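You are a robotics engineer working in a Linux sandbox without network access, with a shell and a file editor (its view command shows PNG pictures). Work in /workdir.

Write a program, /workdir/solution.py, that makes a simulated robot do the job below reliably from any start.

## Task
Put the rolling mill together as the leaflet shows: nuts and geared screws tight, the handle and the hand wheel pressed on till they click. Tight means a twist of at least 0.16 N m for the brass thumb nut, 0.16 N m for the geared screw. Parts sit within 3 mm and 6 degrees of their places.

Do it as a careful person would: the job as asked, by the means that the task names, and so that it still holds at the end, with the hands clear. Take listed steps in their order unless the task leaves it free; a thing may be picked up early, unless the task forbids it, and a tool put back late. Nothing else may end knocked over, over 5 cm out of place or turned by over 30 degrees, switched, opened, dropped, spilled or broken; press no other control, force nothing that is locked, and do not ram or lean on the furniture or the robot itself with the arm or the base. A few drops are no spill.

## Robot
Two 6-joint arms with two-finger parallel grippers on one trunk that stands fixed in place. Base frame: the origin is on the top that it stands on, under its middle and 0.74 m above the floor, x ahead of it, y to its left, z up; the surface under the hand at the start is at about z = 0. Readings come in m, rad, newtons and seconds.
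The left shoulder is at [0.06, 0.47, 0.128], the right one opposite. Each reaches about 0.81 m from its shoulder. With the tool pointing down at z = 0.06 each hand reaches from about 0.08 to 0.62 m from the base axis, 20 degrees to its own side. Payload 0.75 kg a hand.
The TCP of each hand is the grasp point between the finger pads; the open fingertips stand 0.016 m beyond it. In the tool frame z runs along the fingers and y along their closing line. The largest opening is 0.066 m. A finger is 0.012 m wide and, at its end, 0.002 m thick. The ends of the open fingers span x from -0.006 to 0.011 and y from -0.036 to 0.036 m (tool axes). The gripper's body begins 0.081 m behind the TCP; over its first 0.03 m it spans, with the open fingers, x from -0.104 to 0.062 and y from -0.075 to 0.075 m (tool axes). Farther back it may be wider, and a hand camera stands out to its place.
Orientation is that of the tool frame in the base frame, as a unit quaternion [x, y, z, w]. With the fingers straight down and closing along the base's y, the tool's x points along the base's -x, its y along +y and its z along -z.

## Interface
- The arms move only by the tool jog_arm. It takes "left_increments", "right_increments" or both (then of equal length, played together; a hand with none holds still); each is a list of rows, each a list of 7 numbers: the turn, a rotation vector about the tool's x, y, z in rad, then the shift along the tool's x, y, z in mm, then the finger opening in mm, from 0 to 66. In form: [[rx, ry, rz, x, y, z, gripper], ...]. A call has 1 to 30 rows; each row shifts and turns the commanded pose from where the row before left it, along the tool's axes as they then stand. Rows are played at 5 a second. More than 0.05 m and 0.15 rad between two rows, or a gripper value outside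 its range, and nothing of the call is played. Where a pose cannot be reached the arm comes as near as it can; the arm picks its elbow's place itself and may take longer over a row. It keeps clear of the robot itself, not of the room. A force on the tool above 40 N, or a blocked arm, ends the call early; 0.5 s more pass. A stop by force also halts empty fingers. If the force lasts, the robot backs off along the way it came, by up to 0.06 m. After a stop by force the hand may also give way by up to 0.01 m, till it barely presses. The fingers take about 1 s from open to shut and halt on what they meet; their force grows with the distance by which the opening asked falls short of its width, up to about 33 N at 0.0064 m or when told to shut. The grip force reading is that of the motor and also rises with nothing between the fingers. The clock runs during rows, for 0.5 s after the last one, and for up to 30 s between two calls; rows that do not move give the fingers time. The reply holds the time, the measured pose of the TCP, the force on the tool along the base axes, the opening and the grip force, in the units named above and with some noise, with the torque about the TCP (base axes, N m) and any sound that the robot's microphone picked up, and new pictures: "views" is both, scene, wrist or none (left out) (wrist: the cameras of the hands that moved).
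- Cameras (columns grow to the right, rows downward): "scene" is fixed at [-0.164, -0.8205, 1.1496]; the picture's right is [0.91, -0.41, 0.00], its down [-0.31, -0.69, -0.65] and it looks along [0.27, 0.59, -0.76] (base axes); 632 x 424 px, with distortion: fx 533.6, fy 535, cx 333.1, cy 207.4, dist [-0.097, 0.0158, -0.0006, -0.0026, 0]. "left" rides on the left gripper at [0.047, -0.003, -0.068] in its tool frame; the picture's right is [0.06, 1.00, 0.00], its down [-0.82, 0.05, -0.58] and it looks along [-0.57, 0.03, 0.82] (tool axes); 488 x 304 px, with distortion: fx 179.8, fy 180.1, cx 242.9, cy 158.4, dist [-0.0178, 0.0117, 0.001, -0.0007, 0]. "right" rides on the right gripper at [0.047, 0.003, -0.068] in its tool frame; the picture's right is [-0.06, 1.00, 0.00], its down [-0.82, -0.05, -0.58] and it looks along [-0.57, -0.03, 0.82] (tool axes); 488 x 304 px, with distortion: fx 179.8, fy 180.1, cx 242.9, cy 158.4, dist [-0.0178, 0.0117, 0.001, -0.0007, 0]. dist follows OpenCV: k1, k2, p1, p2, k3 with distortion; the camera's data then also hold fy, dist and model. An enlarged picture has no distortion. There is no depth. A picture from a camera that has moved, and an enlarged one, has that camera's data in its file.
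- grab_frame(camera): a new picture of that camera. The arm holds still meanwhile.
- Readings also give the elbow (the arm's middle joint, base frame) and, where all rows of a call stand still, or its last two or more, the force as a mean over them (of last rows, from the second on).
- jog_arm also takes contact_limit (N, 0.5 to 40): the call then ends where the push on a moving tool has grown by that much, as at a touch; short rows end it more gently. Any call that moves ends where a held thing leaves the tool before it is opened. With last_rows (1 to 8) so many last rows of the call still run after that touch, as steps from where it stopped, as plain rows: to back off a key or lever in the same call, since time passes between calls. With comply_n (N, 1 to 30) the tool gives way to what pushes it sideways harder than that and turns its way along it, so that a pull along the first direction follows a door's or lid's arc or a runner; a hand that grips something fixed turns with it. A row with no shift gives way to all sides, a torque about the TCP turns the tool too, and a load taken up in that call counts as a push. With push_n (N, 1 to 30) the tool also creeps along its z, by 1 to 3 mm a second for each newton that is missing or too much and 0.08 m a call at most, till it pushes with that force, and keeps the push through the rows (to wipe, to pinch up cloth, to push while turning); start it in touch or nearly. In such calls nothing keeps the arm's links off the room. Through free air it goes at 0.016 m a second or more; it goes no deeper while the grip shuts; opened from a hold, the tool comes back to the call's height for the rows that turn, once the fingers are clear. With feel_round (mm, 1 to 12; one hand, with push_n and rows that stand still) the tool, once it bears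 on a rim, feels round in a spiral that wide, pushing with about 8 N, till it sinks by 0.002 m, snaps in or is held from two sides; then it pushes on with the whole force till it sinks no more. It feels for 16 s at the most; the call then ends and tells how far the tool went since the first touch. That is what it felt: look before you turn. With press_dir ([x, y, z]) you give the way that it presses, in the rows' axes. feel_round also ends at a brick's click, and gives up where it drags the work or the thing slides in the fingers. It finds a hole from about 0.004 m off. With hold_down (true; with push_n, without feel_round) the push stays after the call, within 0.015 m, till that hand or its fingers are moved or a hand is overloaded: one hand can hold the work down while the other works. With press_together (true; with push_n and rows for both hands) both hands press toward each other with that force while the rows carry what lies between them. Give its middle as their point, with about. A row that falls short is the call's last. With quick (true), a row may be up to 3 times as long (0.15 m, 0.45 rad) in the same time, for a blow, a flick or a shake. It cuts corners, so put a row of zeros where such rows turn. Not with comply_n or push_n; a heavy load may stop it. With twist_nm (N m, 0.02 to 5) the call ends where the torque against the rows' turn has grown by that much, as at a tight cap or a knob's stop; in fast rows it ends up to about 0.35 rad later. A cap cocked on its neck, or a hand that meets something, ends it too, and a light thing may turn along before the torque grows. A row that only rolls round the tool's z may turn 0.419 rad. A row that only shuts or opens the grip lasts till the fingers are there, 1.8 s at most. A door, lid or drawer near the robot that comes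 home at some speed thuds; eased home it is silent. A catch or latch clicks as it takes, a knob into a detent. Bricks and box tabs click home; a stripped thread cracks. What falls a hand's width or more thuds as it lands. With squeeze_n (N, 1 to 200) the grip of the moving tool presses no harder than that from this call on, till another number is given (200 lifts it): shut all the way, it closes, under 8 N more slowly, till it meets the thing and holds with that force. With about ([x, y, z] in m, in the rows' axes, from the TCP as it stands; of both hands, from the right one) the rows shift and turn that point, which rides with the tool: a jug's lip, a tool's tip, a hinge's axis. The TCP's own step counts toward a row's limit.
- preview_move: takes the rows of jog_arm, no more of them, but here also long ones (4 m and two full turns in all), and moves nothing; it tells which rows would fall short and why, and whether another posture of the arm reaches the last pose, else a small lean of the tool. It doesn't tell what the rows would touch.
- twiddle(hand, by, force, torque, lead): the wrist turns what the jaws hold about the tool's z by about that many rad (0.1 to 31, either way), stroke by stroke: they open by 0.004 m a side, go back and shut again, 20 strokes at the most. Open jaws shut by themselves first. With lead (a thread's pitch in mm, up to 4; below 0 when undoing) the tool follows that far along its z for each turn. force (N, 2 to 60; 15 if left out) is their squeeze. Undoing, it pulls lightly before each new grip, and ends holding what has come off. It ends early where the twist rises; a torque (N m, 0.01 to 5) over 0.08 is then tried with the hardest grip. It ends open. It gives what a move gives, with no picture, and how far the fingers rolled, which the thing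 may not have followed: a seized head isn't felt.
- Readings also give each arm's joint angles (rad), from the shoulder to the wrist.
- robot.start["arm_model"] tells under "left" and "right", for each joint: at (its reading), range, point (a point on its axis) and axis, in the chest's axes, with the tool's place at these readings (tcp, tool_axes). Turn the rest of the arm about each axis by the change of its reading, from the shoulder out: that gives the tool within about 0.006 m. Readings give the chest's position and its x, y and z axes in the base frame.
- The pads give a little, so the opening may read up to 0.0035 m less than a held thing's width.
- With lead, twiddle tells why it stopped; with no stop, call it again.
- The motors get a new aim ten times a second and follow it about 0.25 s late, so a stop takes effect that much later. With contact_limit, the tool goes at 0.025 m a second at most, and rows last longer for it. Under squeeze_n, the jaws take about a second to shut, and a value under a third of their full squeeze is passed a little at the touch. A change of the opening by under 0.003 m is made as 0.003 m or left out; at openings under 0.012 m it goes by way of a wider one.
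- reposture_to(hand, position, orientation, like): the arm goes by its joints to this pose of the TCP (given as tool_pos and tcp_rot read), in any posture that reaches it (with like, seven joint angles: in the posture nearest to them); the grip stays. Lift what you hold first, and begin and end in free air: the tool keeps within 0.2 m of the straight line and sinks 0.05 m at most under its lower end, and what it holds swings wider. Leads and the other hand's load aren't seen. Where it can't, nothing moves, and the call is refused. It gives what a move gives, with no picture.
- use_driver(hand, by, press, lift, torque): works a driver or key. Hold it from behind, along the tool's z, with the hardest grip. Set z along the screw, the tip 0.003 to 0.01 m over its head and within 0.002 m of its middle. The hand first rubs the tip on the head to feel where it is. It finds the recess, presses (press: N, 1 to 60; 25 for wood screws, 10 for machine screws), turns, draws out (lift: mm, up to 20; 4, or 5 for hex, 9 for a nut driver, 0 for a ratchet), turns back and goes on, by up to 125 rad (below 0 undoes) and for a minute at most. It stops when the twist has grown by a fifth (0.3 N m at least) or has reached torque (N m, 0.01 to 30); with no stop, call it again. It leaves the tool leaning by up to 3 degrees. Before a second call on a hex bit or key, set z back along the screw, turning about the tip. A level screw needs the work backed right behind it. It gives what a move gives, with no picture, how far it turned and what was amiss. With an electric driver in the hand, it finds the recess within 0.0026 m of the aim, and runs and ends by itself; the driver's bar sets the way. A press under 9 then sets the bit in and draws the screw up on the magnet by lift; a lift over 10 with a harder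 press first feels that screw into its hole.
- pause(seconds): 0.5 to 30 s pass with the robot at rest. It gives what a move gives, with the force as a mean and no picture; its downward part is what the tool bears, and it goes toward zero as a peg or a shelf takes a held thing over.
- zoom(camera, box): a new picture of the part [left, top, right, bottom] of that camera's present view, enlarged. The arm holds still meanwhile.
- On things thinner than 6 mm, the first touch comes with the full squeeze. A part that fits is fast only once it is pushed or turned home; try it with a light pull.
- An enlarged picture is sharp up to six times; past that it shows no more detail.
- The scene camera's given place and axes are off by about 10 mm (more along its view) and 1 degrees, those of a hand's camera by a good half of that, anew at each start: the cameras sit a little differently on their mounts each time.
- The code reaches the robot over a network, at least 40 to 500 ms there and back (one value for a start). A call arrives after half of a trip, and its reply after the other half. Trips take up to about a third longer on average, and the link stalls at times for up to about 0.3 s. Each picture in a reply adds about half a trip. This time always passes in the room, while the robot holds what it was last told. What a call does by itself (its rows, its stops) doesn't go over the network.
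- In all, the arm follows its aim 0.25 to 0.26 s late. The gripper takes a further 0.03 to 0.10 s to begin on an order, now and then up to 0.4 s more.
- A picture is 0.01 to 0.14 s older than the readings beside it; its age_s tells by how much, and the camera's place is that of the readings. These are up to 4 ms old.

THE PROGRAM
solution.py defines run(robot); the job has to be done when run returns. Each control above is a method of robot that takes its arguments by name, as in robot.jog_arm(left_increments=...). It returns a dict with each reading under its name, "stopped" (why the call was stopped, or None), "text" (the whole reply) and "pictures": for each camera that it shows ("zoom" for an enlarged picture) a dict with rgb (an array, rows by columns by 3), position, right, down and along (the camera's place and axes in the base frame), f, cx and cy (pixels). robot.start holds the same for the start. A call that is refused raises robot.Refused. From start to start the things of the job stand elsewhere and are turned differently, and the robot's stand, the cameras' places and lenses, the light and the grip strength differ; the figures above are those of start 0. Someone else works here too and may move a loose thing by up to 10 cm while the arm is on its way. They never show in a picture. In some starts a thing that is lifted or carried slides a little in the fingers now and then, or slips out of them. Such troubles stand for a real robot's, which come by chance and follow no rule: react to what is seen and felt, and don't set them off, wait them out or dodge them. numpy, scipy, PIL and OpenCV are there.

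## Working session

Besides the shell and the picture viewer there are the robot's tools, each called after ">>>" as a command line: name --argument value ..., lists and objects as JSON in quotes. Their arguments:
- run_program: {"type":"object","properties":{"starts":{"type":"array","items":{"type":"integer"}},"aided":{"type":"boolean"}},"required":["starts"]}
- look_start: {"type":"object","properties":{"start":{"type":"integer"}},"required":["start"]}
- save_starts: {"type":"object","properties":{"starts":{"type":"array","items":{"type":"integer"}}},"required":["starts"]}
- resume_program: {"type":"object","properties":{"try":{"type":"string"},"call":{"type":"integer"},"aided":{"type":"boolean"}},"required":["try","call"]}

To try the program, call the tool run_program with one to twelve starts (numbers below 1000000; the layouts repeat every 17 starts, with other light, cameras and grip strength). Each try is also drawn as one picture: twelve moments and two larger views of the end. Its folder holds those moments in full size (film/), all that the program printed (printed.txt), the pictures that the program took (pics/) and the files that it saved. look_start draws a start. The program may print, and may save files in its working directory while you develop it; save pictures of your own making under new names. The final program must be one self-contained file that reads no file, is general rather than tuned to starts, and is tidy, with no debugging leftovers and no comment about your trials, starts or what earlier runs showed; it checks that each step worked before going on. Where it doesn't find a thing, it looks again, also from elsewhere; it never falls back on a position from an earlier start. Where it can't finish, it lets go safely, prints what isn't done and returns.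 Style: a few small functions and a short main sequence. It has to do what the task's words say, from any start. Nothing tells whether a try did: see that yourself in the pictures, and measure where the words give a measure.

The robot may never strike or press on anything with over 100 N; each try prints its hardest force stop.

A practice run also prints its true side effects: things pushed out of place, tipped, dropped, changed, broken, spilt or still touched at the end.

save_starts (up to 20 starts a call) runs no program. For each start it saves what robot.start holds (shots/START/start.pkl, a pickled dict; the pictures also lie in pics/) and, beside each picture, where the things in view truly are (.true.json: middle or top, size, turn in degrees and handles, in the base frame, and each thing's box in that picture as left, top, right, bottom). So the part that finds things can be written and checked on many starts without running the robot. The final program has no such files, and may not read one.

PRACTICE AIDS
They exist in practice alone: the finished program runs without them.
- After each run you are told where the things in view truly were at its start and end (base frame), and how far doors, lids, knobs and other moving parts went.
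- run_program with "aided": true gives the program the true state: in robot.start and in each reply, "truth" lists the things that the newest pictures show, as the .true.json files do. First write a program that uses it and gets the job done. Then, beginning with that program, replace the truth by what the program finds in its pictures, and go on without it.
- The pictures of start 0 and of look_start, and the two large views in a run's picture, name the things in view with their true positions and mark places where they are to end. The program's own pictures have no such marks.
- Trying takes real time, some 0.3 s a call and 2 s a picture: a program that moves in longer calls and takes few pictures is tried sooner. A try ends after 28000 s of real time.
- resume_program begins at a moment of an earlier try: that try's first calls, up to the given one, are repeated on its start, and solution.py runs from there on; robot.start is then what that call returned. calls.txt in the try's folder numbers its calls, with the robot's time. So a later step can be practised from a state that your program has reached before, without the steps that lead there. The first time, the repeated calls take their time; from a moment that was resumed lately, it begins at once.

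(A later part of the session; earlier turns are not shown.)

View /workdir/pics/m.png

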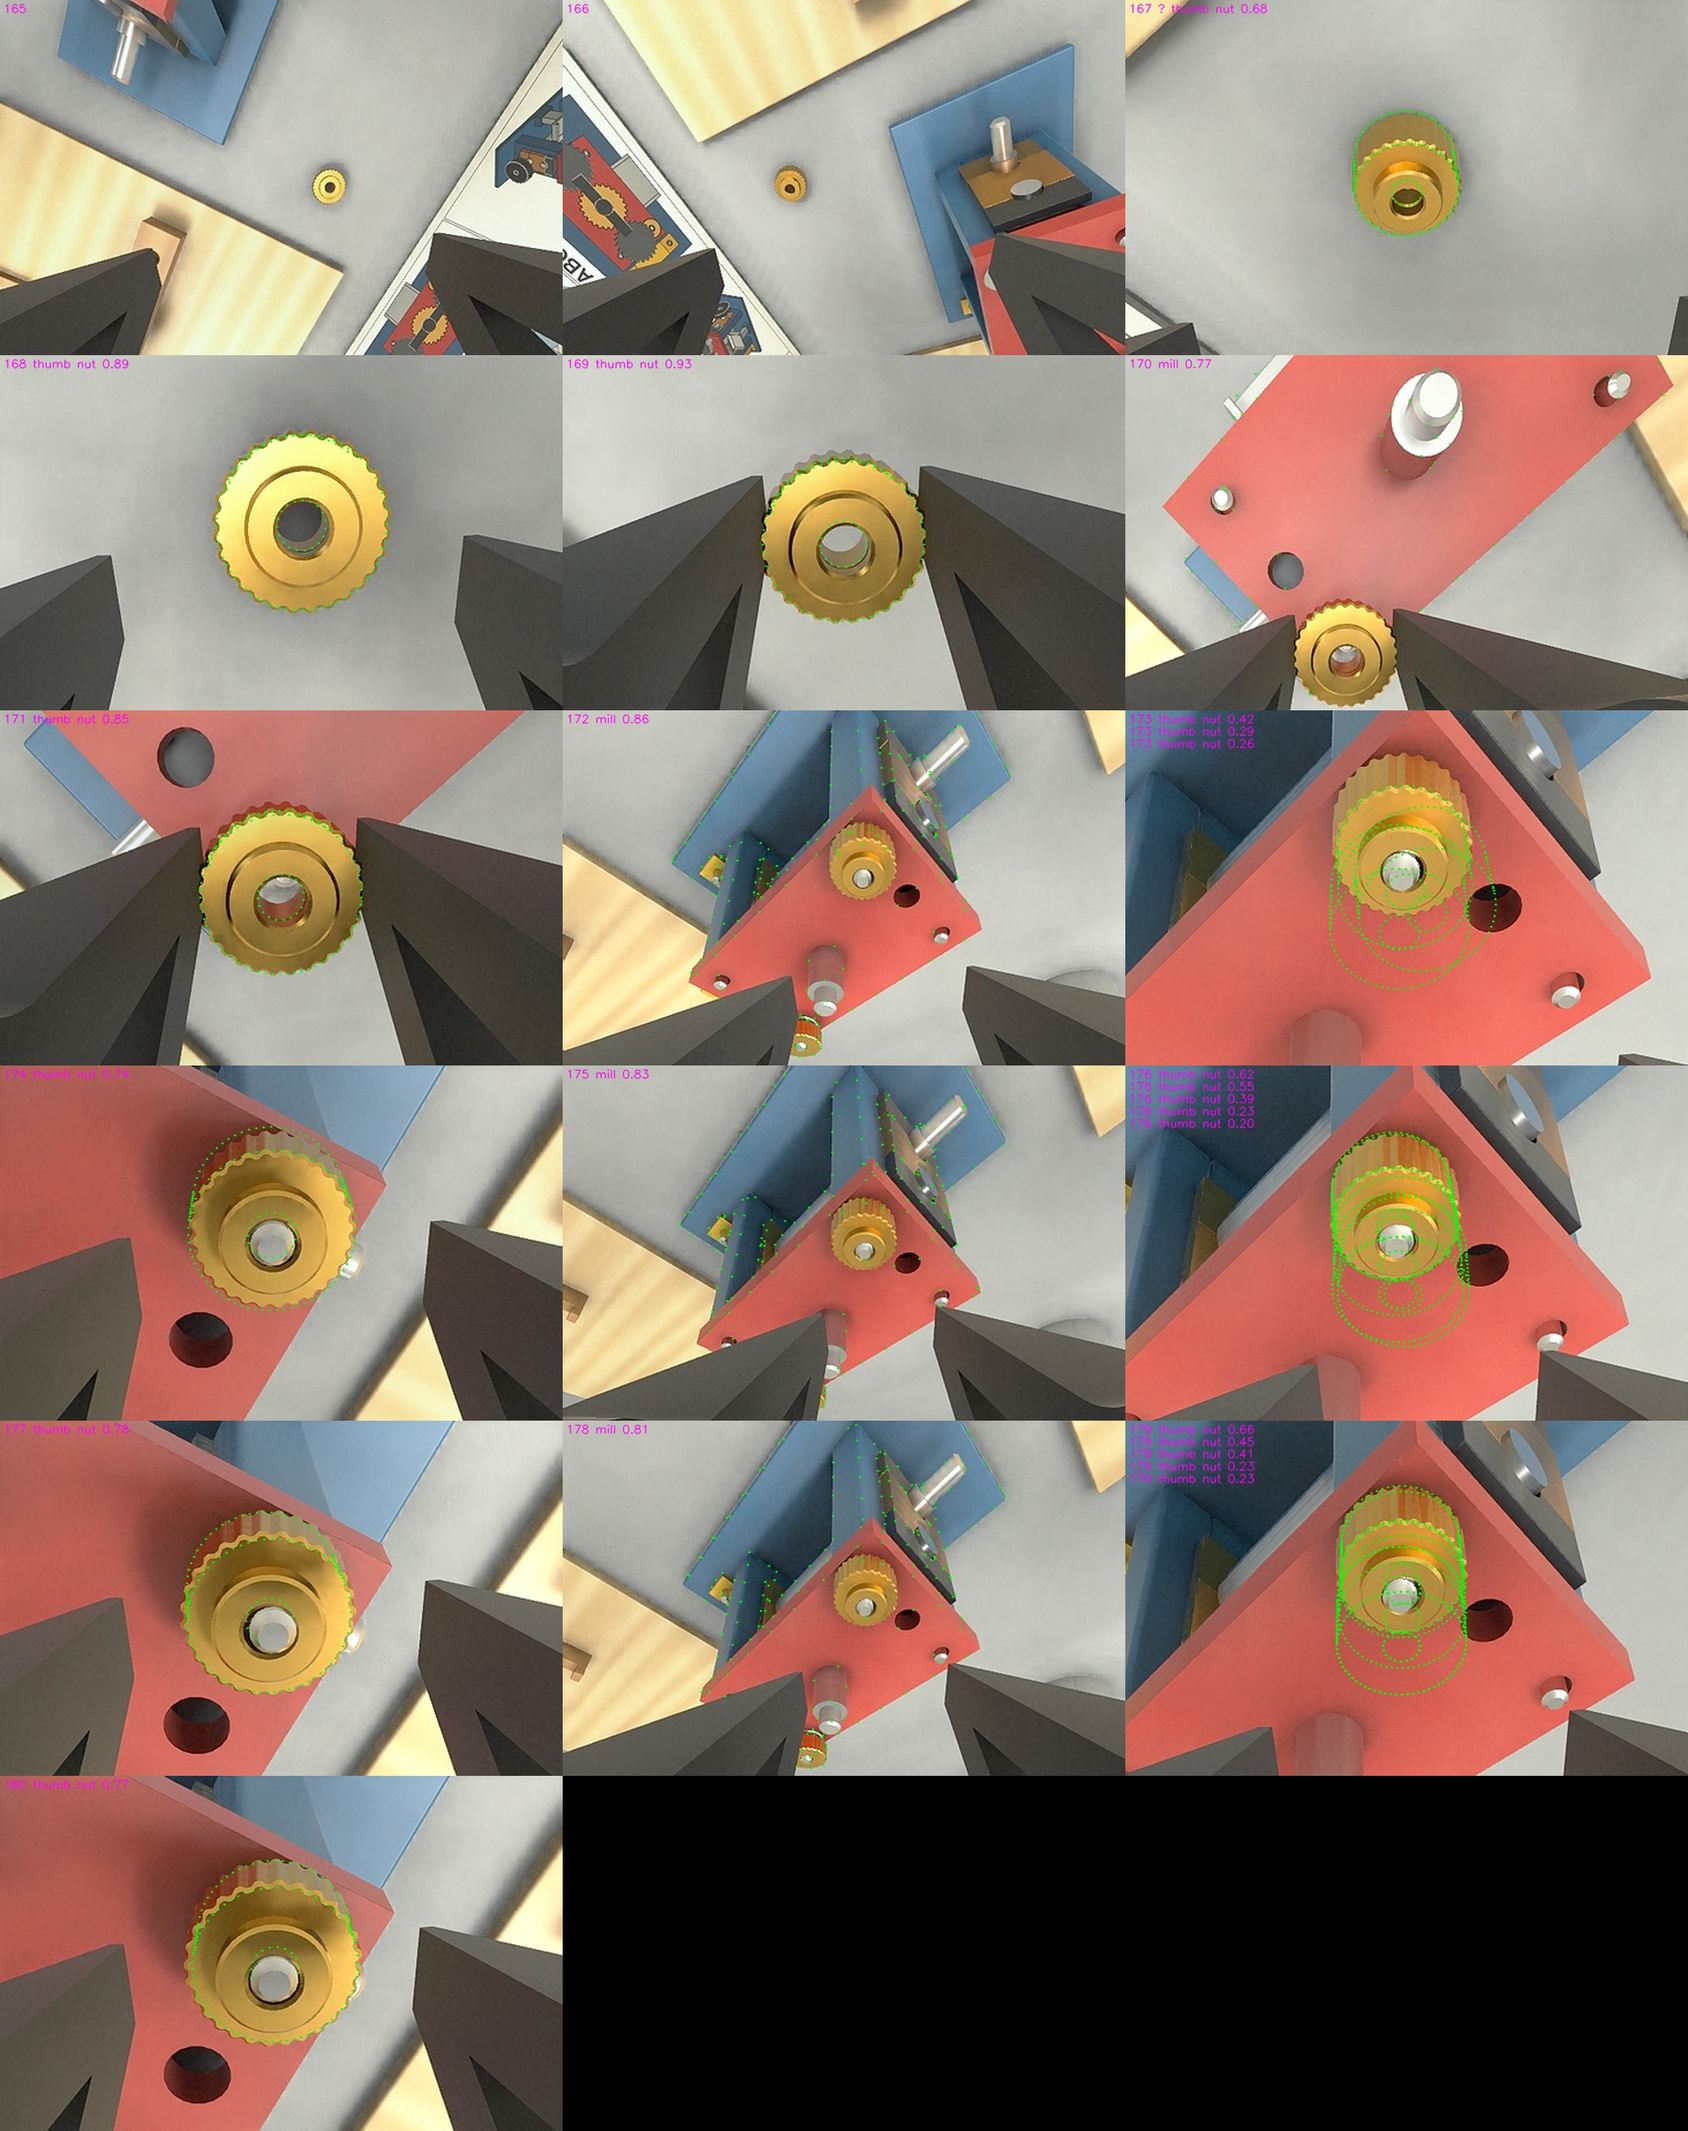

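```bash
cd /workdir/dev; cat world.py; cat start.py
```

```text
# ---------------------------------------------------------------- the work place

class Cell:
    """The arms and what is known of the things. `mill` is the frame together with the parts that are seated in it,
    and `doubted` are the sightings of parts that came to nothing."""

    def __init__(self, robot):
        self.arms = [Arm(robot, 'left'), Arm(robot, 'right')]
        self.calibration = Calibration(self.arms)
        self.things = [Thing(ROBOT, np.eye(4)), Thing(WALL, np.eye(4)), Thing(WALL, shift(BACK_WALL, 400) @ spin(Z, -90))]
        self.boards, self.frame, self.mill, self.doubted, self.surveys = [], None, FRAME, [], 0
        self.place_wall(NEAREST_WALL)

    @property
    def clicked(self):
        return any(arm.clicked for arm in self.arms)

    @property
    def busy(self):
        """The arm that is at work."""
        return min(self.arms, key=lambda arm: arm.parked)

    def place_wall(self, y):
        self.things[1].pose, self.arms[0].rear = shift(y=y), y - shoulder(1)[1] - 60

    def place_mill(self, where):
        self.frame.pose = where
        for thing in self.things:
            if thing.seat is not None:
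                thing.pose = where @ thing.seat

    def rebuild_mill(self):
        shape = Shape(2.0).add(FRAME.shape, np.eye(4))
        for thing in self.things:
            if thing.seat is not None:
                shape.add(thing.kind.rough, thing.seat)
        self.mill = Kind('mill', shape, None, 360)

    def loose(self):
        """The things that are neither part of the mill nor in a hand."""
        return [thing for thing in self.things if thing.seat is None and thing.grip is None and thing is not self.frame]

    def missing(self):
        """The kinds of the parts whose places are not known."""
        return [kind for kind in PARTS for _ in range(kind.count - sum(thing.kind is kind for thing in self.things))]

    def near(self, point, skip=None, reach=60.0):
        """The things that are known to stand where they may hide something at this point."""
        return [thing for thing in self.things if thing is not skip and (thing.seat is not None or thing in (self.frame, *self.boards)) and
                np.linalg.norm(thing.middle - point) < thing.kind.shape.ball[1] + reach]

    def room(self, tool, opening, skip=None, most=25.0, load=None):
        """How far the hand and its load stay from the table, from all things and from where the robot lets no finger go."""
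        fingers = apply(tool, [(0, a * (opening / 2 + 10), -40) for a in (-1, 1)])
        for x, y, radius, top in ((0, 0, 88, 130), (60, 470, 141, 170), (60, -470, 141, 170)):
            most = min(most, np.maximum(np.hypot(*(fingers[:, :2] - (x, y)).T) - radius, fingers[:, 2] - top).min())
        for shape, T in [(hand_shape(round(opening)), tool)] + ([(load.kind.shape, tool @ load.grip)] if load else []):
            low, back = (shape.skin @ T[2, :3]).min() + T[2, 3], inv(T)
            most = min(most, low)
            for thing in self.things:
                if thing is not skip and thing.grip is None and thing.middle[2] + thing.kind.shape.ball[1] + most > low:
                    most = shape.gap(thing.kind.shape, back @ thing.pose, most)
        return most

    def route(self, arm, goal, level):
        """A way to the goal at this height, and by how much it comes too near to anything."""
        stations = [arm.tool] + [arm.eased(shift(z=level - T[2, 3]) @ T) for T in (arm.tool, goal) if T[2, 3] < level - 10] + [goal]
        path = np.vstack([arm.sweep(a, b) for a, b in zip(stations, stations[1:])])
        tools = np.vstack([[arm.tool], forward(path + arm.errors[:6], arm.side)[0]])
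        rooms = np.array([self.room(T, arm.width if arm.held else arm.opening, load=arm.held) for T in tools])
        needs = [rooms[k] - 2 + 0.25 * np.linalg.norm(tools[:, :3, 3] - tools[k, :3, 3], axis=1) for k in (0, -1)]
        return path, (np.minimum(np.minimum(*needs), 22) - rooms).max()

    def travel(self, arm, goal):
        """Go to a pose in free air, over whatever stands between, with the other arm out of the way."""
        for other in self.arms:
            if other is not arm and not other.parked:
                self.park(other)
        self.fly(arm, goal)

    def fly(self, arm, goal):
        far, best = np.linalg.norm(goal[:2, 3] - arm.tool[:2, 3]) > 60, (None, np.inf)
        for level in (130 * far, 180, 220, 260, 300, 350):
            best = min(best, self.route(arm, goal, level), key=lambda each: each[1])
            if best[1] <= 0:
                break
        arm.parked = False
        arm.follow(best[0])

    def park(self, arm):
        self.fly(arm, look_poses(arm, (260, 400 * arm.side, 0), 365, headings=(0,), slopes=(0, -10, 10))[0])
        arm.parked = True

    def view_from_best(self, arm, thing, elsewhere=False):
        """Go to a pose nearby from which much of a thing shows, and its height too; if asked, from another side than now.
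        Tells whether there is such a pose."""
        poses = look_poses(arm, thing.middle, 140 + thing.kind.shape.ball[1], range(-180, 180, 20), (35, 45, 55))
        costs = 0.1 * np.abs((arm.joints(poses) - arm.q) * [4, 4, 3, 1, 1, 0.6]).sum(1) + 0.03 * arm.effort(poses)
        if elsewhere:
            costs += np.linalg.norm((poses @ arm.mount - arm.camera)[:, :3, 3], axis=1) < 90
        best, others = (-np.inf, None), self.near(thing.middle, thing)
        for k in np.argsort(costs)[:30]:
            back = inv(poses[k] @ arm.mount)
            if 1 - costs[k] > best[0] and self.room(poses[k], arm.opening) > 15:
                hiding = [arm.fingers()] + [(other.kind.shape, back @ other.pose) for other in others]
                shown = [len(View.any().edges(thing.kind.rough, back @ thing.pose, each, 100)[0]) for each in (hiding, ())]
                best = max(best, (shown[0] / max(shown[1], 1) - costs[k], poses[k]), key=lambda each: each[0])
        if best[1] is not None:
            self.travel(arm, best[1])
        return best[1] is not None

    def picture(self, arm, things, margin=8.0):
        """An enlarged picture of these things, with a margin in mm."""
        points = np.vstack([apply(inv(arm.mount) @ thing.grip if thing is arm.held else inv(arm.camera) @ thing.pose, thing.kind.shape.skin)
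                            for thing in things])
        return arm.zoom_on(points, 3 + 180 * margin / points[:, 2].mean())

    def hand(self, arm):
        """What the hand hides from its camera."""
        return [arm.fingers()] + ([(arm.held.kind.shape, inv(arm.mount) @ arm.held.grip)] if arm.held else [])

    def see_mill(self, arm):
        """Measure where the mill stands as this arm sees it from here, looking wider if need be.
        False if it should show but does not."""
        flat, back = flattened(self.frame.pose), inv(arm.camera)
        others = self.hand(arm) + [(thing.kind.shape, back @ thing.pose) for thing in self.loose()
                                   if thing.kind in PARTS and np.linalg.norm(thing.middle - self.frame.middle) < 130]
        if len(View.any().edges(self.mill.shape, back @ flat, others)[0]) < 20 or self.track_mill(arm, flat, others, 0.34):
            return True
        view = arm.zoom([0, 0, 488, 304])
        starts = match(view, self.mill.shape, [back @ flat @ spin(Z, turn) for turn in range(-45, 46, 3)], 120, others, scale=2)
        fits = [view.fit(self.mill.shape, view.fit(self.mill.shape, start, spread(15, 8), others)[0], spread(5, 3), others) for _, start in starts[:6]]
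        seen, _, share = max(fits, key=lambda fit: fit[2], default=(back @ flat, None, 0))
        say('  wide look', [round(fit[2], 2) for fit in fits], dif(self.frame.pose, arm.camera @ seen))
        return self.track_mill(arm, flattened(arm.camera @ seen), others, 0.34 if share > 0.57 else 0.52)

    def track_mill(self, arm, guess, others, least):
        """Measure the mill near a guess; whether at least this share of its edges shows."""
        view = self.picture(arm, [Thing(FRAME, guess)], 0)
        seen, _, self.frame.share = track(view, self.mill, inv(arm.camera) @ guess, spread((2.5, 2.5, 1.5), (0.4, 0.4, 1)), others, 10)
        self.frame.sure = self.frame.share > least
        if self.frame.sure:
            self.place_mill(arm.camera @ seen)
        return self.frame.sure

    def find_mill(self, arm):
        """Look for the mill from farther off: it may have been pushed."""
        poses = [T for T in look_poses(arm, self.frame.middle, 280, range(-120, 121, 40), (20, 35), 85) if self.room(T, arm.opening) > 15]
        for T in sorted(poses, key=lambda each: float(arm.effort(each)))[:4]:
            self.travel(arm, T)
            if self.see_mill(arm):
                return
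        raise Mishap('the mill is not to be found')

    def see_load(self, arm):
        """Measure how the part sits in the fingers, in which it may have slid or swung; whether it was found."""
        thing, back, pinch = arm.held, inv(arm.mount), shift(2.5, 0, 12)
        view, down = self.picture(arm, [thing], 12), arm.tool[2, :3] * [-1, 0, -1]
        others = view.blockers(self.near(arm.tool[:3, 3], thing))
        for swings, slides, mm, least in (((0,), (0,), 2, 0.6), ((0, -9, 9, -20, 20, -35, 35), (0, 5, -5, 10), 3, 0.42)):
            covariance = carry(spread((mm, 0.5, mm), (2, 6, 2)), inv(thing.grip) @ pinch)
            guesses = [back @ pose(down * slide) @ pinch @ spin(Y, swing) @ inv(pinch) @ thing.grip for swing in swings for slide in slides]
            seen, _, thing.share = max((track(view, thing.kind, guess, covariance, others, 8) for guess in guesses),
                                       key=lambda fit: fit[2] - np.linalg.norm(step_of(inv(fit[0]) @ back @ thing.grip) * [1, 1, 1, 50, 50, 50]) / 170)
            if thing.share > least:
                thing.grip = arm.mount @ seen
                return True
        return False

    def identify(self, arm, thing, least):
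        """Make sure from close by what a part is and how it lies; whether at least this share of its edges shows."""
        kinds = [kind for kind in twins(thing.kind) if sum(other.kind is kind and other.seat is not None for other in self.things) < kind.count]
        found = recognise(self.picture(arm, [thing], 22), kinds, thing, self.near(thing.middle, thing), self.boards)
        say('  identify', thing.kind.name, found and (found.kind.name, round(found.share, 2), found.middle - thing.middle, round(angle(found.pose[:3, 2], Z))))
        thing.share = found.share if found else 0.0
        thing.sure = thing.share > least
        if thing.sure:
            thing.kind, thing.pose = found.kind, unspun(found.kind, nearest(found.pose @ symmetries(found.kind), thing.pose), thing.pose)
        return thing.sure

    def see_part(self, arm, thing, guesses, mm=(3, 3, 0.8), degrees=3):
        """Measure a part that should be within a few `mm` of one of these poses; whether it is there."""
        view = self.picture(arm, [Thing(thing.kind, guess) for guess in guesses], 10)
        others = view.blockers(self.near(thing.middle, thing))
        fits = [track(view, thing.kind, inv(arm.camera) @ guess, lying(thing.kind, guess, mm, degrees), others, 3 * max(mm[0], 1.2)) for guess in guesses]
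        seen, _, thing.share = max(fits, key=lambda fit: fit[2])
        if len(guesses) > 1: say('     guesses', [(round(fit[2], 2), dif(guesses[0], arm.camera @ fit[0])[:3].tolist()) for fit in fits])  #dbg
        if thing.share > 0.42:
            thing.pose = arm.camera @ seen
        return thing.share > 0.42


def heading_of(T):
    return np.degrees(np.arctan2(T[1, 0], T[0, 0]))


def flattened(T, z=0.0):
    """The pose stood upright at this height."""
    return shift(*T[:2, 3], z) @ spin(Z, heading_of(T))


# ---------------------------------------------------------------- getting to know the place

WIDE = [108, 0, 380, 169]


def look_at(cell, arm, point, distance, headings=(0,), slopes=(0, 5, 10, -10, 15, 20, 25, 30, 35, 40)):
    """A wide picture of the table round a point, from the first of these directions that is free; or None."""
    for T in look_poses(arm, point, distance, headings, slopes):
        if cell.room(T, OPEN) > 15:
            arm.opening = OPEN
            cell.travel(arm, T)
            return arm.zoom(WIDE)
    return None


def blue_spot(view):
    """The point of the table at which the picture's largest blue patch lies, or None."""
    colour = np.log(cv2.GaussianBlur(view.rgb.astype(np.float32), (0, 0), 1.5) + 8)
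    blue = colour[..., 2] - colour[..., 0]
    mask = cv2.morphologyEx((blue > np.median(blue) + 0.45).astype(np.uint8), cv2.MORPH_CLOSE, np.ones((5, 5)))
    count, _, stats, middles = cv2.connectedComponentsWithStats(mask)
    if count < 2:
        return None
    ray = view.camera[:3, :3] @ np.r_[(middles[1 + stats[1:, 4].argmax()] - view.centre) / view.f, 1]
    return view.camera[:3, 3] + ray * (30 - view.camera[2, 3]) / ray[2]


def fit_frame(view, poses, reach):
    """The bare frame in a picture, from poses that may be some degrees off: (pose, information, share of edges met)."""
    others, middle, best = view.blockers([]), pose(FRAME.shape.ball[0]), (None, None, 0.0)
    starts = [start for _, start in match(view, FRAME.shape, poses, reach, others)[:4]]
    for axis, tilt in ((X, 0), (X, 6), (X, -6), (Y, 6), (Y, -6)):
        for _, seen in match(view, FRAME.shape, [start @ middle @ spin(axis, tilt) @ inv(middle) for start in starts], 12, others):
            for _ in range(3):
                seen, info, share = view.fit(FRAME.shape, seen, spread(10, 3), others, (12, 8, 4, 2.5))
            best = max(best, (seen, info, share), key=lambda fit: fit[2])
        if best[2] > 0.72:
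            break
    return best


def find_frame(cell):
    """Look for the blue frame between the arms; gives the arm that found it."""
    for point, arm in itertools.product(((300, 20, 50), (300, 150, 50), (300, -110, 50), (180, 20, 50)), cell.arms):
        view = look_at(cell, arm, point, 340, (0, -30 * arm.side, -60 * arm.side), (10, 20, 30, 40))
        spot = view and blue_spot(view)
        if spot is not None:
            seen, info, share = fit_frame(view, [inv(view.camera) @ shift(*spot[:2]) @ spin(Z, turn) for turn in range(0, 360, 4)], 30)
            say('find', spot.round(), share)
            if share > 0.6:
                cell.calibration.begin(view.camera @ seen)
                cell.calibration.learn(arm, seen, info, True)
                return arm
    raise Mishap('the frame is not to be found')


def frame_look(cell, arm):
    """Learn from a picture of the bare frame. Gives how much better its keys show as believed than turned round,
    or None if it does not show well."""
    seen, covariance = cell.calibration.expect(arm, True)
    doubt = min(15, 3 * np.degrees(np.sqrt(covariance[5, 5])) + 1.5)
    view, others = arm.zoom_on(apply(seen, FRAME.shape.skin), 9 + doubt), [arm.fingers()]
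    poses = [spin(unit(apply(seen, FRAME.shape.ball[0])), turn) @ seen for turn in np.linspace(-doubt, doubt, 1 + 2 * int(doubt / 1.5))]
    got, info, share = fit_frame(view, poses, view.f * 0.22)
    if share < 0.6:
        say('frame look failed', share)
        return None
    cell.calibration.learn(arm, got, info, True)
    keys = [view.fit(keys_shape(), T, spread(0.3, 0.1), others + [(FRAME.shape, T)], (2.5,))[2] for T in (got, got @ spin(Z, 180))]
    say(arm.name, 'frame', round(share, 2), dif(got, seen), np.round(keys, 2))
    return keys[0] - keys[1]


def calibrate_joints(cell, arm):
    """Look at the frame from postures that differ as much as they can."""
    done, votes = [arm.q], []
    while len(votes) < 5:
        if len(done) > 12:
            raise Mishap(f'the {arm.name} camera does not make out the frame')
        poses = [T for T in look_poses(arm, apply(cell.calibration.frame, (0, 0, 60)), 270, slopes=(10, 25, 40), row=85)
                 if abs(arm.joints(T)[5]) < 2.2 and cell.room(T, OPEN) > 10]
        unlike = np.min([np.linalg.norm((arm.joints(np.array(poses)) - q) * [2, 1, 1, 1, 1.5, 0.6], axis=1) for q in done], axis=0)
        cell.travel(arm, poses[unlike.argmax()])
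        done.append(arm.q)
        vote = frame_look(cell, arm)
        votes += [] if vote is None else [vote]
    if sum(votes) < 0:
        cell.calibration.state[26] += np.pi


def overview(cell, turn=0):
    """Pictures from above of all the table that the arms reach; each turn takes them from other places."""
    dx, dy, heading = ((0, 0, 0), (40, 45, 25), (-25, -45, -25))[turn % 3]
    views = [look_at(cell, arm, (x + dx, y + dy, 0), 365, (heading * arm.side, 0, -30 * arm.side))
             for arm, columns in zip(cell.arms, ((70, 250, 430), (-50, -230, -410))) for y, way in zip(columns, (-1, 1, -1))
             for x in (90, 230, 370, 510, 630)[:5 if turn else 4][::way]]
    return [view for view in views if view]


def start_up(cell):
    """Calibrate both arms and find all things."""
    unseen = Thing(UNSEEN, np.eye(4))
    cell.things.append(unseen)
    for arm in cell.arms:
        cell.park(arm)
        calibrate_camera(cell.calibration, arm)
    first = find_frame(cell)
    for arm in sorted(cell.arms, key=lambda each: each is not first):
        calibrate_joints(cell, arm)
    cell.frame = Thing(FRAME, cell.calibration.frame)
    cell.frame.sure = True
    views = overview(cell)
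    fixtures, wall = find_fixtures(views, cell.frame)
    cell.place_wall(wall)
    say('wall', wall)
    cell.things.remove(unseen)
    cell.things, cell.boards = cell.things + [cell.frame] + fixtures, fixtures[:2]
    cell.things += find_parts(views, cell.missing(), cell.things, cell.boards)
    say('world', [(t.kind.name, t.middle.round().tolist(), round(t.share, 2)) for t in cell.things], 'missing', [k.name for k in cell.missing()])


def look_round(cell, point, turn):
    """Two pictures of the table round a point; each turn takes them from other sides."""
    arm = cell.arms[int(point[1] < 0)]
    sides = (((0, (0, 10, 20, 30, 40)), (-70, (20, 30, 40))), ((60, (15, 25, 35)), (-120, (15, 25, 35))))[turn]
    views = [look_at(cell, arm, (*point[:2], 0), 290, np.array([0, -30, 30, -60, 60]) + heading * arm.side, slopes) for heading, slopes in sides]
    return [view for view in views if view]


def confirm(cell, thing):
    """Look at a sighting from close by, and if in doubt from another side too; whether the part is there."""
    arm, sighting = cell.arms[int(thing.middle[1] < 0)], Thing(thing.kind, thing.pose)
    cell.things.append(thing)
    for elsewhere in (False, True):
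        if not cell.view_from_best(arm, thing, elsewhere) or cell.identify(arm, thing, 0.58) or thing.share < 0.35:
            break
    cell.things.remove(thing)
    if not thing.sure:
        cell.doubted.append(sighting)
    return thing.sure


def survey_anew(cell, check):
    """Look over all the table and find the loose parts afresh; those that do not show are kept as they were known."""
    cell.surveys += 1
    views, old = overview(cell, cell.surveys), [thing for thing in cell.loose() if thing.kind in PARTS and not thing.sure]
    known = [thing for thing in cell.things if thing not in old]
    found = find_parts(views, cell.missing() + [thing.kind for thing in old], known, cell.boards, cell.doubted, check)
    cell.things = known + found
    for thing in old:
        if thing.kind in cell.missing() and all(np.linalg.norm(thing.middle - other.middle) > 15 for other in found):
            cell.things.append(thing)
    say('survey', cell.surveys, [(t.kind.name, t.middle.round().tolist(), round(t.share, 2), round(angle(t.pose[:3, 2], Z))) for t in found], 'missing', [k.name for k in cell.missing()])


def search(cell, kind, point):
    """Look for a part of this kind: near the point where one was lost, then all over the table."""
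    views, check = [], lambda thing: thing.kind is not kind or confirm(cell, thing)
    for turn in range(2 * (point is None), 5):
        if turn < 2:
            views += look_round(cell, point, turn)
            found = find_parts(views, [kind], cell.things, cell.boards, cell.doubted, check)
            cell.things += found
            say('search', turn, [(t.kind.name, t.middle.round().tolist(), round(t.share, 2), round(angle(t.pose[:3, 2], Z))) for t in found])
        else:
            survey_anew(cell, check)
        if any(thing.kind is kind and (thing.sure or turn > 1) for thing in cell.loose()):
            return
```

```bash
cd /workdir/dev; awk '/STEP 14|step 14/{f=1} f' ../runs/031_start116/out.txt | head -5; grep -an "PLAN" ../runs/031_start116/out.txt | tail -6; ls ../runs/031_start116 | head -50
```

```text
[493 870s v162] STEP 14
[493 870s v162] PLAN thumb nut [389. -46.   7.] right 0.6 w 21.6 tilt 7 8 drop 7.5 direct 
[496 882s v163]   identify thumb nut ('thumb nut', 0.85, array([0.03, 1.2 , 0.54]), 3)
[502 889s v164]   at part 0.78 [ 0.4 -0.1  0.5  0.1  0.3  0. ] [-0.2  0.1 -2.3]
[503 890s v164]   gripped 21.3 of 21.6 force 33.0
175:[332 596s v132] PLAN bridge [ 423. -175.   29.] right 0.8 w 16.1 tilt 15 15 drop 0.0 direct 
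189:[352 634s v138] PLAN washer [ 272. -216.   18.] right 2.8 w 17.6 tilt 22 23 drop 7.0 direct 
202:[372 668s v145] PLAN washer [ 230. -216.   17.] right 1.6 w 17.6 tilt 7 8 drop 5.0 direct 
216:[392 705s v152] PLAN thumb nut [174.   6.   7.] left 0.6 w 21.6 tilt 0 0 drop 7.5 direct 
243:[493 870s v162] PLAN thumb nut [389. -46.   7.] right 0.6 w 21.6 tilt 7 8 drop 7.5 direct 
251:[513 916s v167] PLAN thumb nut [428. -47.   7.] right 1.3 w 21.6 tilt 14 15 drop 7.5 direct 
calls.txt
cp_0.pkl
cp_1.pkl
cp_10.pkl
cp_11.pkl
cp_12.pkl
cp_13.pkl
cp_14.pkl
cp_2.pkl
cp_3.pkl
cp_4.pkl
cp_5.pkl
cp_6.pkl
cp_7.pkl
cp_8.pkl
cp_9.pkl
cp_start.pkl
film
film.png
jogs.pkl
out.txt
pics
printed.txt
solution.py
views
```

```bash
cd /workdir/dev; cat sight.py; cat lib.py; grep -n "NUT" *.py | grep -v "^[txe][0-9]" | head -30
```

```text
# ---------------------------------------------------------------- close looks

def refine(view, kind, start, prior, covariance, others, reaches):
    """Fit a part. Its edges are chamfered, so its size in the picture tells its distance only roughly."""
    middle, radius = kind.look.ball
    ray = np.r_[(middle - inv(prior)[:3, 3]) * 0.3 / radius, 0, 0, 0]
    covariance = covariance + np.outer(ray, ray)
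    got, info, share = view.fit(kind.look, start, covariance, others, reaches, prior)
    return got @ nudge(-ray * (ray @ np.linalg.solve(covariance, step_of(inv(prior) @ got)))), info, share


def track(view, kind, seen, covariance, others, reach):
    """Fit a thing that should show at about `seen`, give or take `reach` mm: (pose, information, share of edges met)."""
    pixels = view.f * reach / np.linalg.norm(apply(seen, kind.look.ball[0]))
    poses = [seen @ spin(Z, phase) for phase in kind.phases]
    starts = poses + [start for _, start in match(view, kind.look, poses, min(pixels, 120), others)[:2]]
    got, info, share = max((refine(view, kind, start, unspun(kind, start, seen, True), covariance, others, (10, 6, 4, 2.5))
                            for start in starts), key=lambda fit: fit[2])
    return unspun(kind, got, seen), info, share


def unspun(kind, T, like, back=False):
    """A round thing's pose T, turned about its axis to match another pose; with `back`, that one turned to match T."""
    R = inv(T) @ like
    turn = 0 if kind.turn else np.degrees(np.arctan2(R[1, 0] - R[0, 1], R[0, 0] + R[1, 1]))
    return like @ spin(Z, -turn) if back else T @ spin(Z, turn)


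def recognise(view, kinds, believed, hiding, boards, reach=22.0):
    """The best account of what lies where a thing is believed to be, over these kinds and all their rests."""
    camera, others, middle = view.camera, view.blockers(hiding), believed.middle
    things = []
    for mm, degrees, favour in (((4, 4, 0.8), 3, 1.1), (4, 8, 0.85)):
        seen, _, share = track(view, believed.kind, inv(camera) @ believed.pose, lying(believed.kind, believed.pose, mm, degrees), others, 10)
        if share > 0.6 or view.has_colour(believed.kind, seen, others):
            things.append(appraised(view, believed.kind, seen, share, others, favour))
    for kind in kinds:
        for rest in kind.rests:
            usual = rest is kind.rests[0]
            ways = [settled(kind, shift(*middle[:2]) @ spin(Z, heading) @ rest, boards)[0][0] for heading in kind.headings(rest, 12)]
            pixels = view.f * reach / np.linalg.norm(middle - camera[:3, 3])
            for _, seen in match(view, kind.rough, [inv(camera) @ T for T in ways], pixels, others)[:3 if usual else 2]:
                wanted, ray = apply(ways[0], kind.shape.ball[0]), apply(camera @ seen, kind.shape.ball[0]) - camera[:3, 3]
                T = shift(*camera[:3, 3] + ray * (wanted[2] - camera[2, 3]) / ray[2] - wanted) @ nearest(ways, camera @ seen)
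                for T, covariance in settled(kind, T, boards):
                    if view.has_colour(kind, inv(camera) @ T, others):
                        seen, _, share = refine(view, kind, *[inv(camera) @ T] * 2, covariance + lying(kind, T, (1, 1, 0.5), (1, 1, 4)), others, (14, 9, 6, 4, 2.5))
                        things.append(appraised(view, kind, seen, share, others, 1 if usual else 0.85))
    best = max(things, key=lambda thing: thing.evidence, default=None)
    if best and best.kind is GUARD and best.pose[2, 2] > 0.8:
        best.pose = camera @ facing(view, inv(camera) @ best.pose, others)
    if best and best.kind in (SHORT, TALL, BLACK, NUT):
        best = max([best, *rivals(view, best, kinds, others)], key=lambda thing: thing.explains * (1.12 if thing is best else 1))
    return best


def rivals(view, thing, kinds, others):
    """The part turned over, and its twin, fitted to the same outline as far as the table leaves room for them."""
    for kind in kinds:
        top = kind.shape.bounds[1, 2]
        for z, flip in itertools.product({0, thing.kind.shape.bounds[1, 2] - top}, (False, True)):
            T = thing.pose @ shift(z=z + flip * top) @ spin(X, 180 * flip)
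            if (kind is not thing.kind or flip) and apply(T, kind.shape.points)[:, 2].min() > -4:
                seen, _, share = refine(view, kind, *[inv(view.camera) @ T] * 2, lying(kind, T, 1.5, 2), others, (9, 6, 4, 2.5))
                yield appraised(view, kind, seen, share, others, 1)


def facing(view, seen, others):
    """The standing guard's pose, turned round if its colour fills that outline better: its edges hardly tell front from back."""
    poses = [seen, seen @ spin(Z, 180)]
    (red, _, blue), covers = view.colours(GUARD.shape, poses, others, 61)
    like, unlike = (np.abs(red - blue - np.median((red - blue)[where])) for where in (covers[0] & covers[1], ~covers[0] & ~covers[1]))
    say('  facing', [int(((like < unlike) == cover)[covers[0] != covers[1]].sum()) for cover in covers])
    return poses[np.argmax([((like < unlike) == cover).sum() for cover in covers])]


def nearest(poses, T):
    return min(poses, key=lambda each: angle_between(each, T))


def appraised(view, kind, seen, share, others, favour):
    thing = Thing(kind, view.camera @ seen)
    length = len(view.edges(kind.look, seen, others, 5000)[0]) * kind.look.pitch
    thing.share, thing.evidence, thing.explains = share, favour * (share - 0.3) * length ** 0.35, (share - 0.5) * length
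    return thing


import re, pickle, sys, json, time, os
sys.path.insert(0,'/workdir/dev')
exec(open('/workdir/dev/devlib.py').read())
for _f in ('kinem','parts','kinds','arm','calib','survey','sight','grasp','world','steps','start','plan'):
    if os.path.exists(f'/workdir/dev/{_f}.py'): exec(compile(open(f'/workdir/dev/{_f}.py').read(),_f+'.py','exec'))
class FakeRobot:
    def __init__(s,n=0): s.start=pickle.load(open(f'/workdir/shots/{n}/start.pkl','rb'))
import glob
def rundir(n): return sorted(glob.glob(f'/workdir/runs/01[01]_start{n}' if n<15 else f'/workdir/runs/012_start{n}'))[-1]
def load(n,tags=None,d=None):
    d=d or rundir(n); L=pickle.load(open(d+'/log.pkl','rb')); st=pickle.load(open(d+'/extra.pkl','rb'))['state']
    out=[]
    for e in L:
        if tags and e['tag'] not in tags: continue
        er=st[:12] if e['side']==1 else st[12:24]
        a=Arm.__new__(Arm); a.side=e['side']; a.errors=er; a.q=e['q']; a.width=e['width']
        v=View(e['pic'],a); v.side=e['side']; v.tag=e['tag']; v.fingers=v.blockers([])[0]; out.append(v)
    return out,shift(*st[24:26])@spin(Z,np.degrees(st[26]))
def ortho(v,x,y,z,k=2,T=np.eye(4),grid=20):
    gx,gy=np.meshgrid(np.arange(x[0],x[1],1/k),np.arange(y[0],y[1],1/k),indexing='ij')
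    u=v.project(apply(inv(v.camera)@T,np.dstack([gx,gy,np.full_like(gx,z)]))).astype(np.float32)
    im=cv2.remap(v.rgb,u[...,0],u[...,1],cv2.INTER_CUBIC)
    if grid:
        for a in range(int(np.ceil(x[0]/grid))*grid,int(x[1]),grid):
            cv2.putText(im,str(a),(0,int((a-x[0])*k)+4),0,.35,(255,0,255),1)
            for b in range(int(np.ceil(y[0]/grid))*grid,int(y[1]),grid): cv2.circle(im,(int((b-y[0])*k),int((a-x[0])*k)),1,(255,0,255),-1)
        for b in range(int(np.ceil(y[0]/grid))*grid,int(y[1]),grid): cv2.putText(im,str(b),(int((b-y[0])*k)-12,9),0,.33,(255,0,255),1)
    return im
def truth(n):
    seen={}
    for f in glob.glob(f'/workdir/shots/{n}/pics/*.true.json'):
        for t in json.load(open(f))['things']: seen[t['name'],tuple(t['centre'])]=t
    return list(seen.values())
KK={k.name:k for k in PARTS+(FRAME,LEAFLET,ROLLER_BOARD,PARTS_BOARD,ROBOT,WALL,UNSEEN)}
def loadview(run,n):
    d=glob.glob(f'/workdir/runs/*{run.replace("_","_start")}')[0]; e=pickle.load(open(f'{d}/views/{n:03d}.pkl','rb'))
    a=Arm.__new__(Arm); a.side=e['side']; a.errors=e['errors']; a.q=e['q']; a.width=e['width']; a.held=None
    v=View(dict(rgb=cv2.imdecode(e['png'],1),f=e['f'],cx=e['cx'],cy=e['cy']),a); v.drawn=e['drawn']; v.things=[]
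    for name,T,seat,grip in e['world'] or []:
        v.things.append(Thing(KK[name],T)); v.things[-1].seat,v.things[-1].grip=seat,grip
    return v
def cell_from(path,n=0):
    c=pickle.load(open(path,'rb')); cell=Cell(FakeRobot(n)); cell.things=[]; cal=cell.calibration
    for name,T,seat,grip in c['world']:
        cell.things.append(Thing(KK[name],T)); cell.things[-1].seat,cell.things[-1].grip=seat,grip
    cal.state,cal.covariance=c['state'],c['cov']
    if cell.things[1].kind is not WALL: cell.things.insert(1, Thing(WALL, shift(y=590 if n in (4, 8) else 640)))
    if cell.things[2].kind is not WALL: cell.things.insert(2, Thing(WALL, shift(BACK_WALL, 400) @ spin(Z, -90)))
    cell.place_wall(cell.things[1].pose[1, 3])
    for a in cell.arms: a.errors=cal.state[cal.block(a)]
    cell.frame=[t for t in cell.things if t.kind is FRAME][0]; cell.boards=[t for t in cell.things if t.kind in (ROLLER_BOARD,PARTS_BOARD)]
    cell.rebuild_mill(); return cell
def say(*a): print(*a)
def dif(A, B):
    s = step_of(inv(A) @ B); return np.r_[s[:3], np.degrees(s[3:])].round(1)
grasp.py:14:    NUT: [((0, 0, 9.5), X, 21.6, 5), ((0, 0, 10), X, 21.6, 2), ((0, 0, 6), X, 21.6, 2)],
grasp.py:31:        self.tool = pose(point, np.c_[np.cross(sign * closing, way), sign * closing, way]) @ shift(-1.2 if kind in (NUT, SCREW) else -2.5, 0, bite - 16)
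kinds.py:60:NUT = Kind('thumb nut', round_shape((8, 0, 3), (10.8, 3, 14), hole=3.1), 'brass', 0, (-Z, X, Z), 2)
kinds.py:68:PARTS = (SHORT, PLAIN, TALL, GROOVED, BLACK, TABLE, GUARD, BRIDGE, WASHER, NUT, SCREW, GEAR, HANDLE, WHEEL)
plan.py:252:THREADS = {NUT: (1.25, 21.6, 5, 15), SCREW: (1.5, 49, 41, 8)}  # lead, width of the head, height of the fingertips, light squeeze
sight.py:52:    if best and best.kind in (SHORT, TALL, BLACK, NUT):
steps.py:18:            return Place(cell, thing, frame @ self.seat, way, heights, self.drop, 30 if self.kind is NUT else 180)
steps.py:35:         *[Step(NUT, shift(48 * a, 26 * a, 130), 16, (7.5, 7.5), 7.4) for a in ENDS],
survey.py:215:        for family in ([BRIDGE], [GUARD], [PLAIN, GROOVED], [SHORT, TALL, GEAR], [BLACK, SCREW, HANDLE, WHEEL], [TABLE], [NUT], [WASHER]):
```

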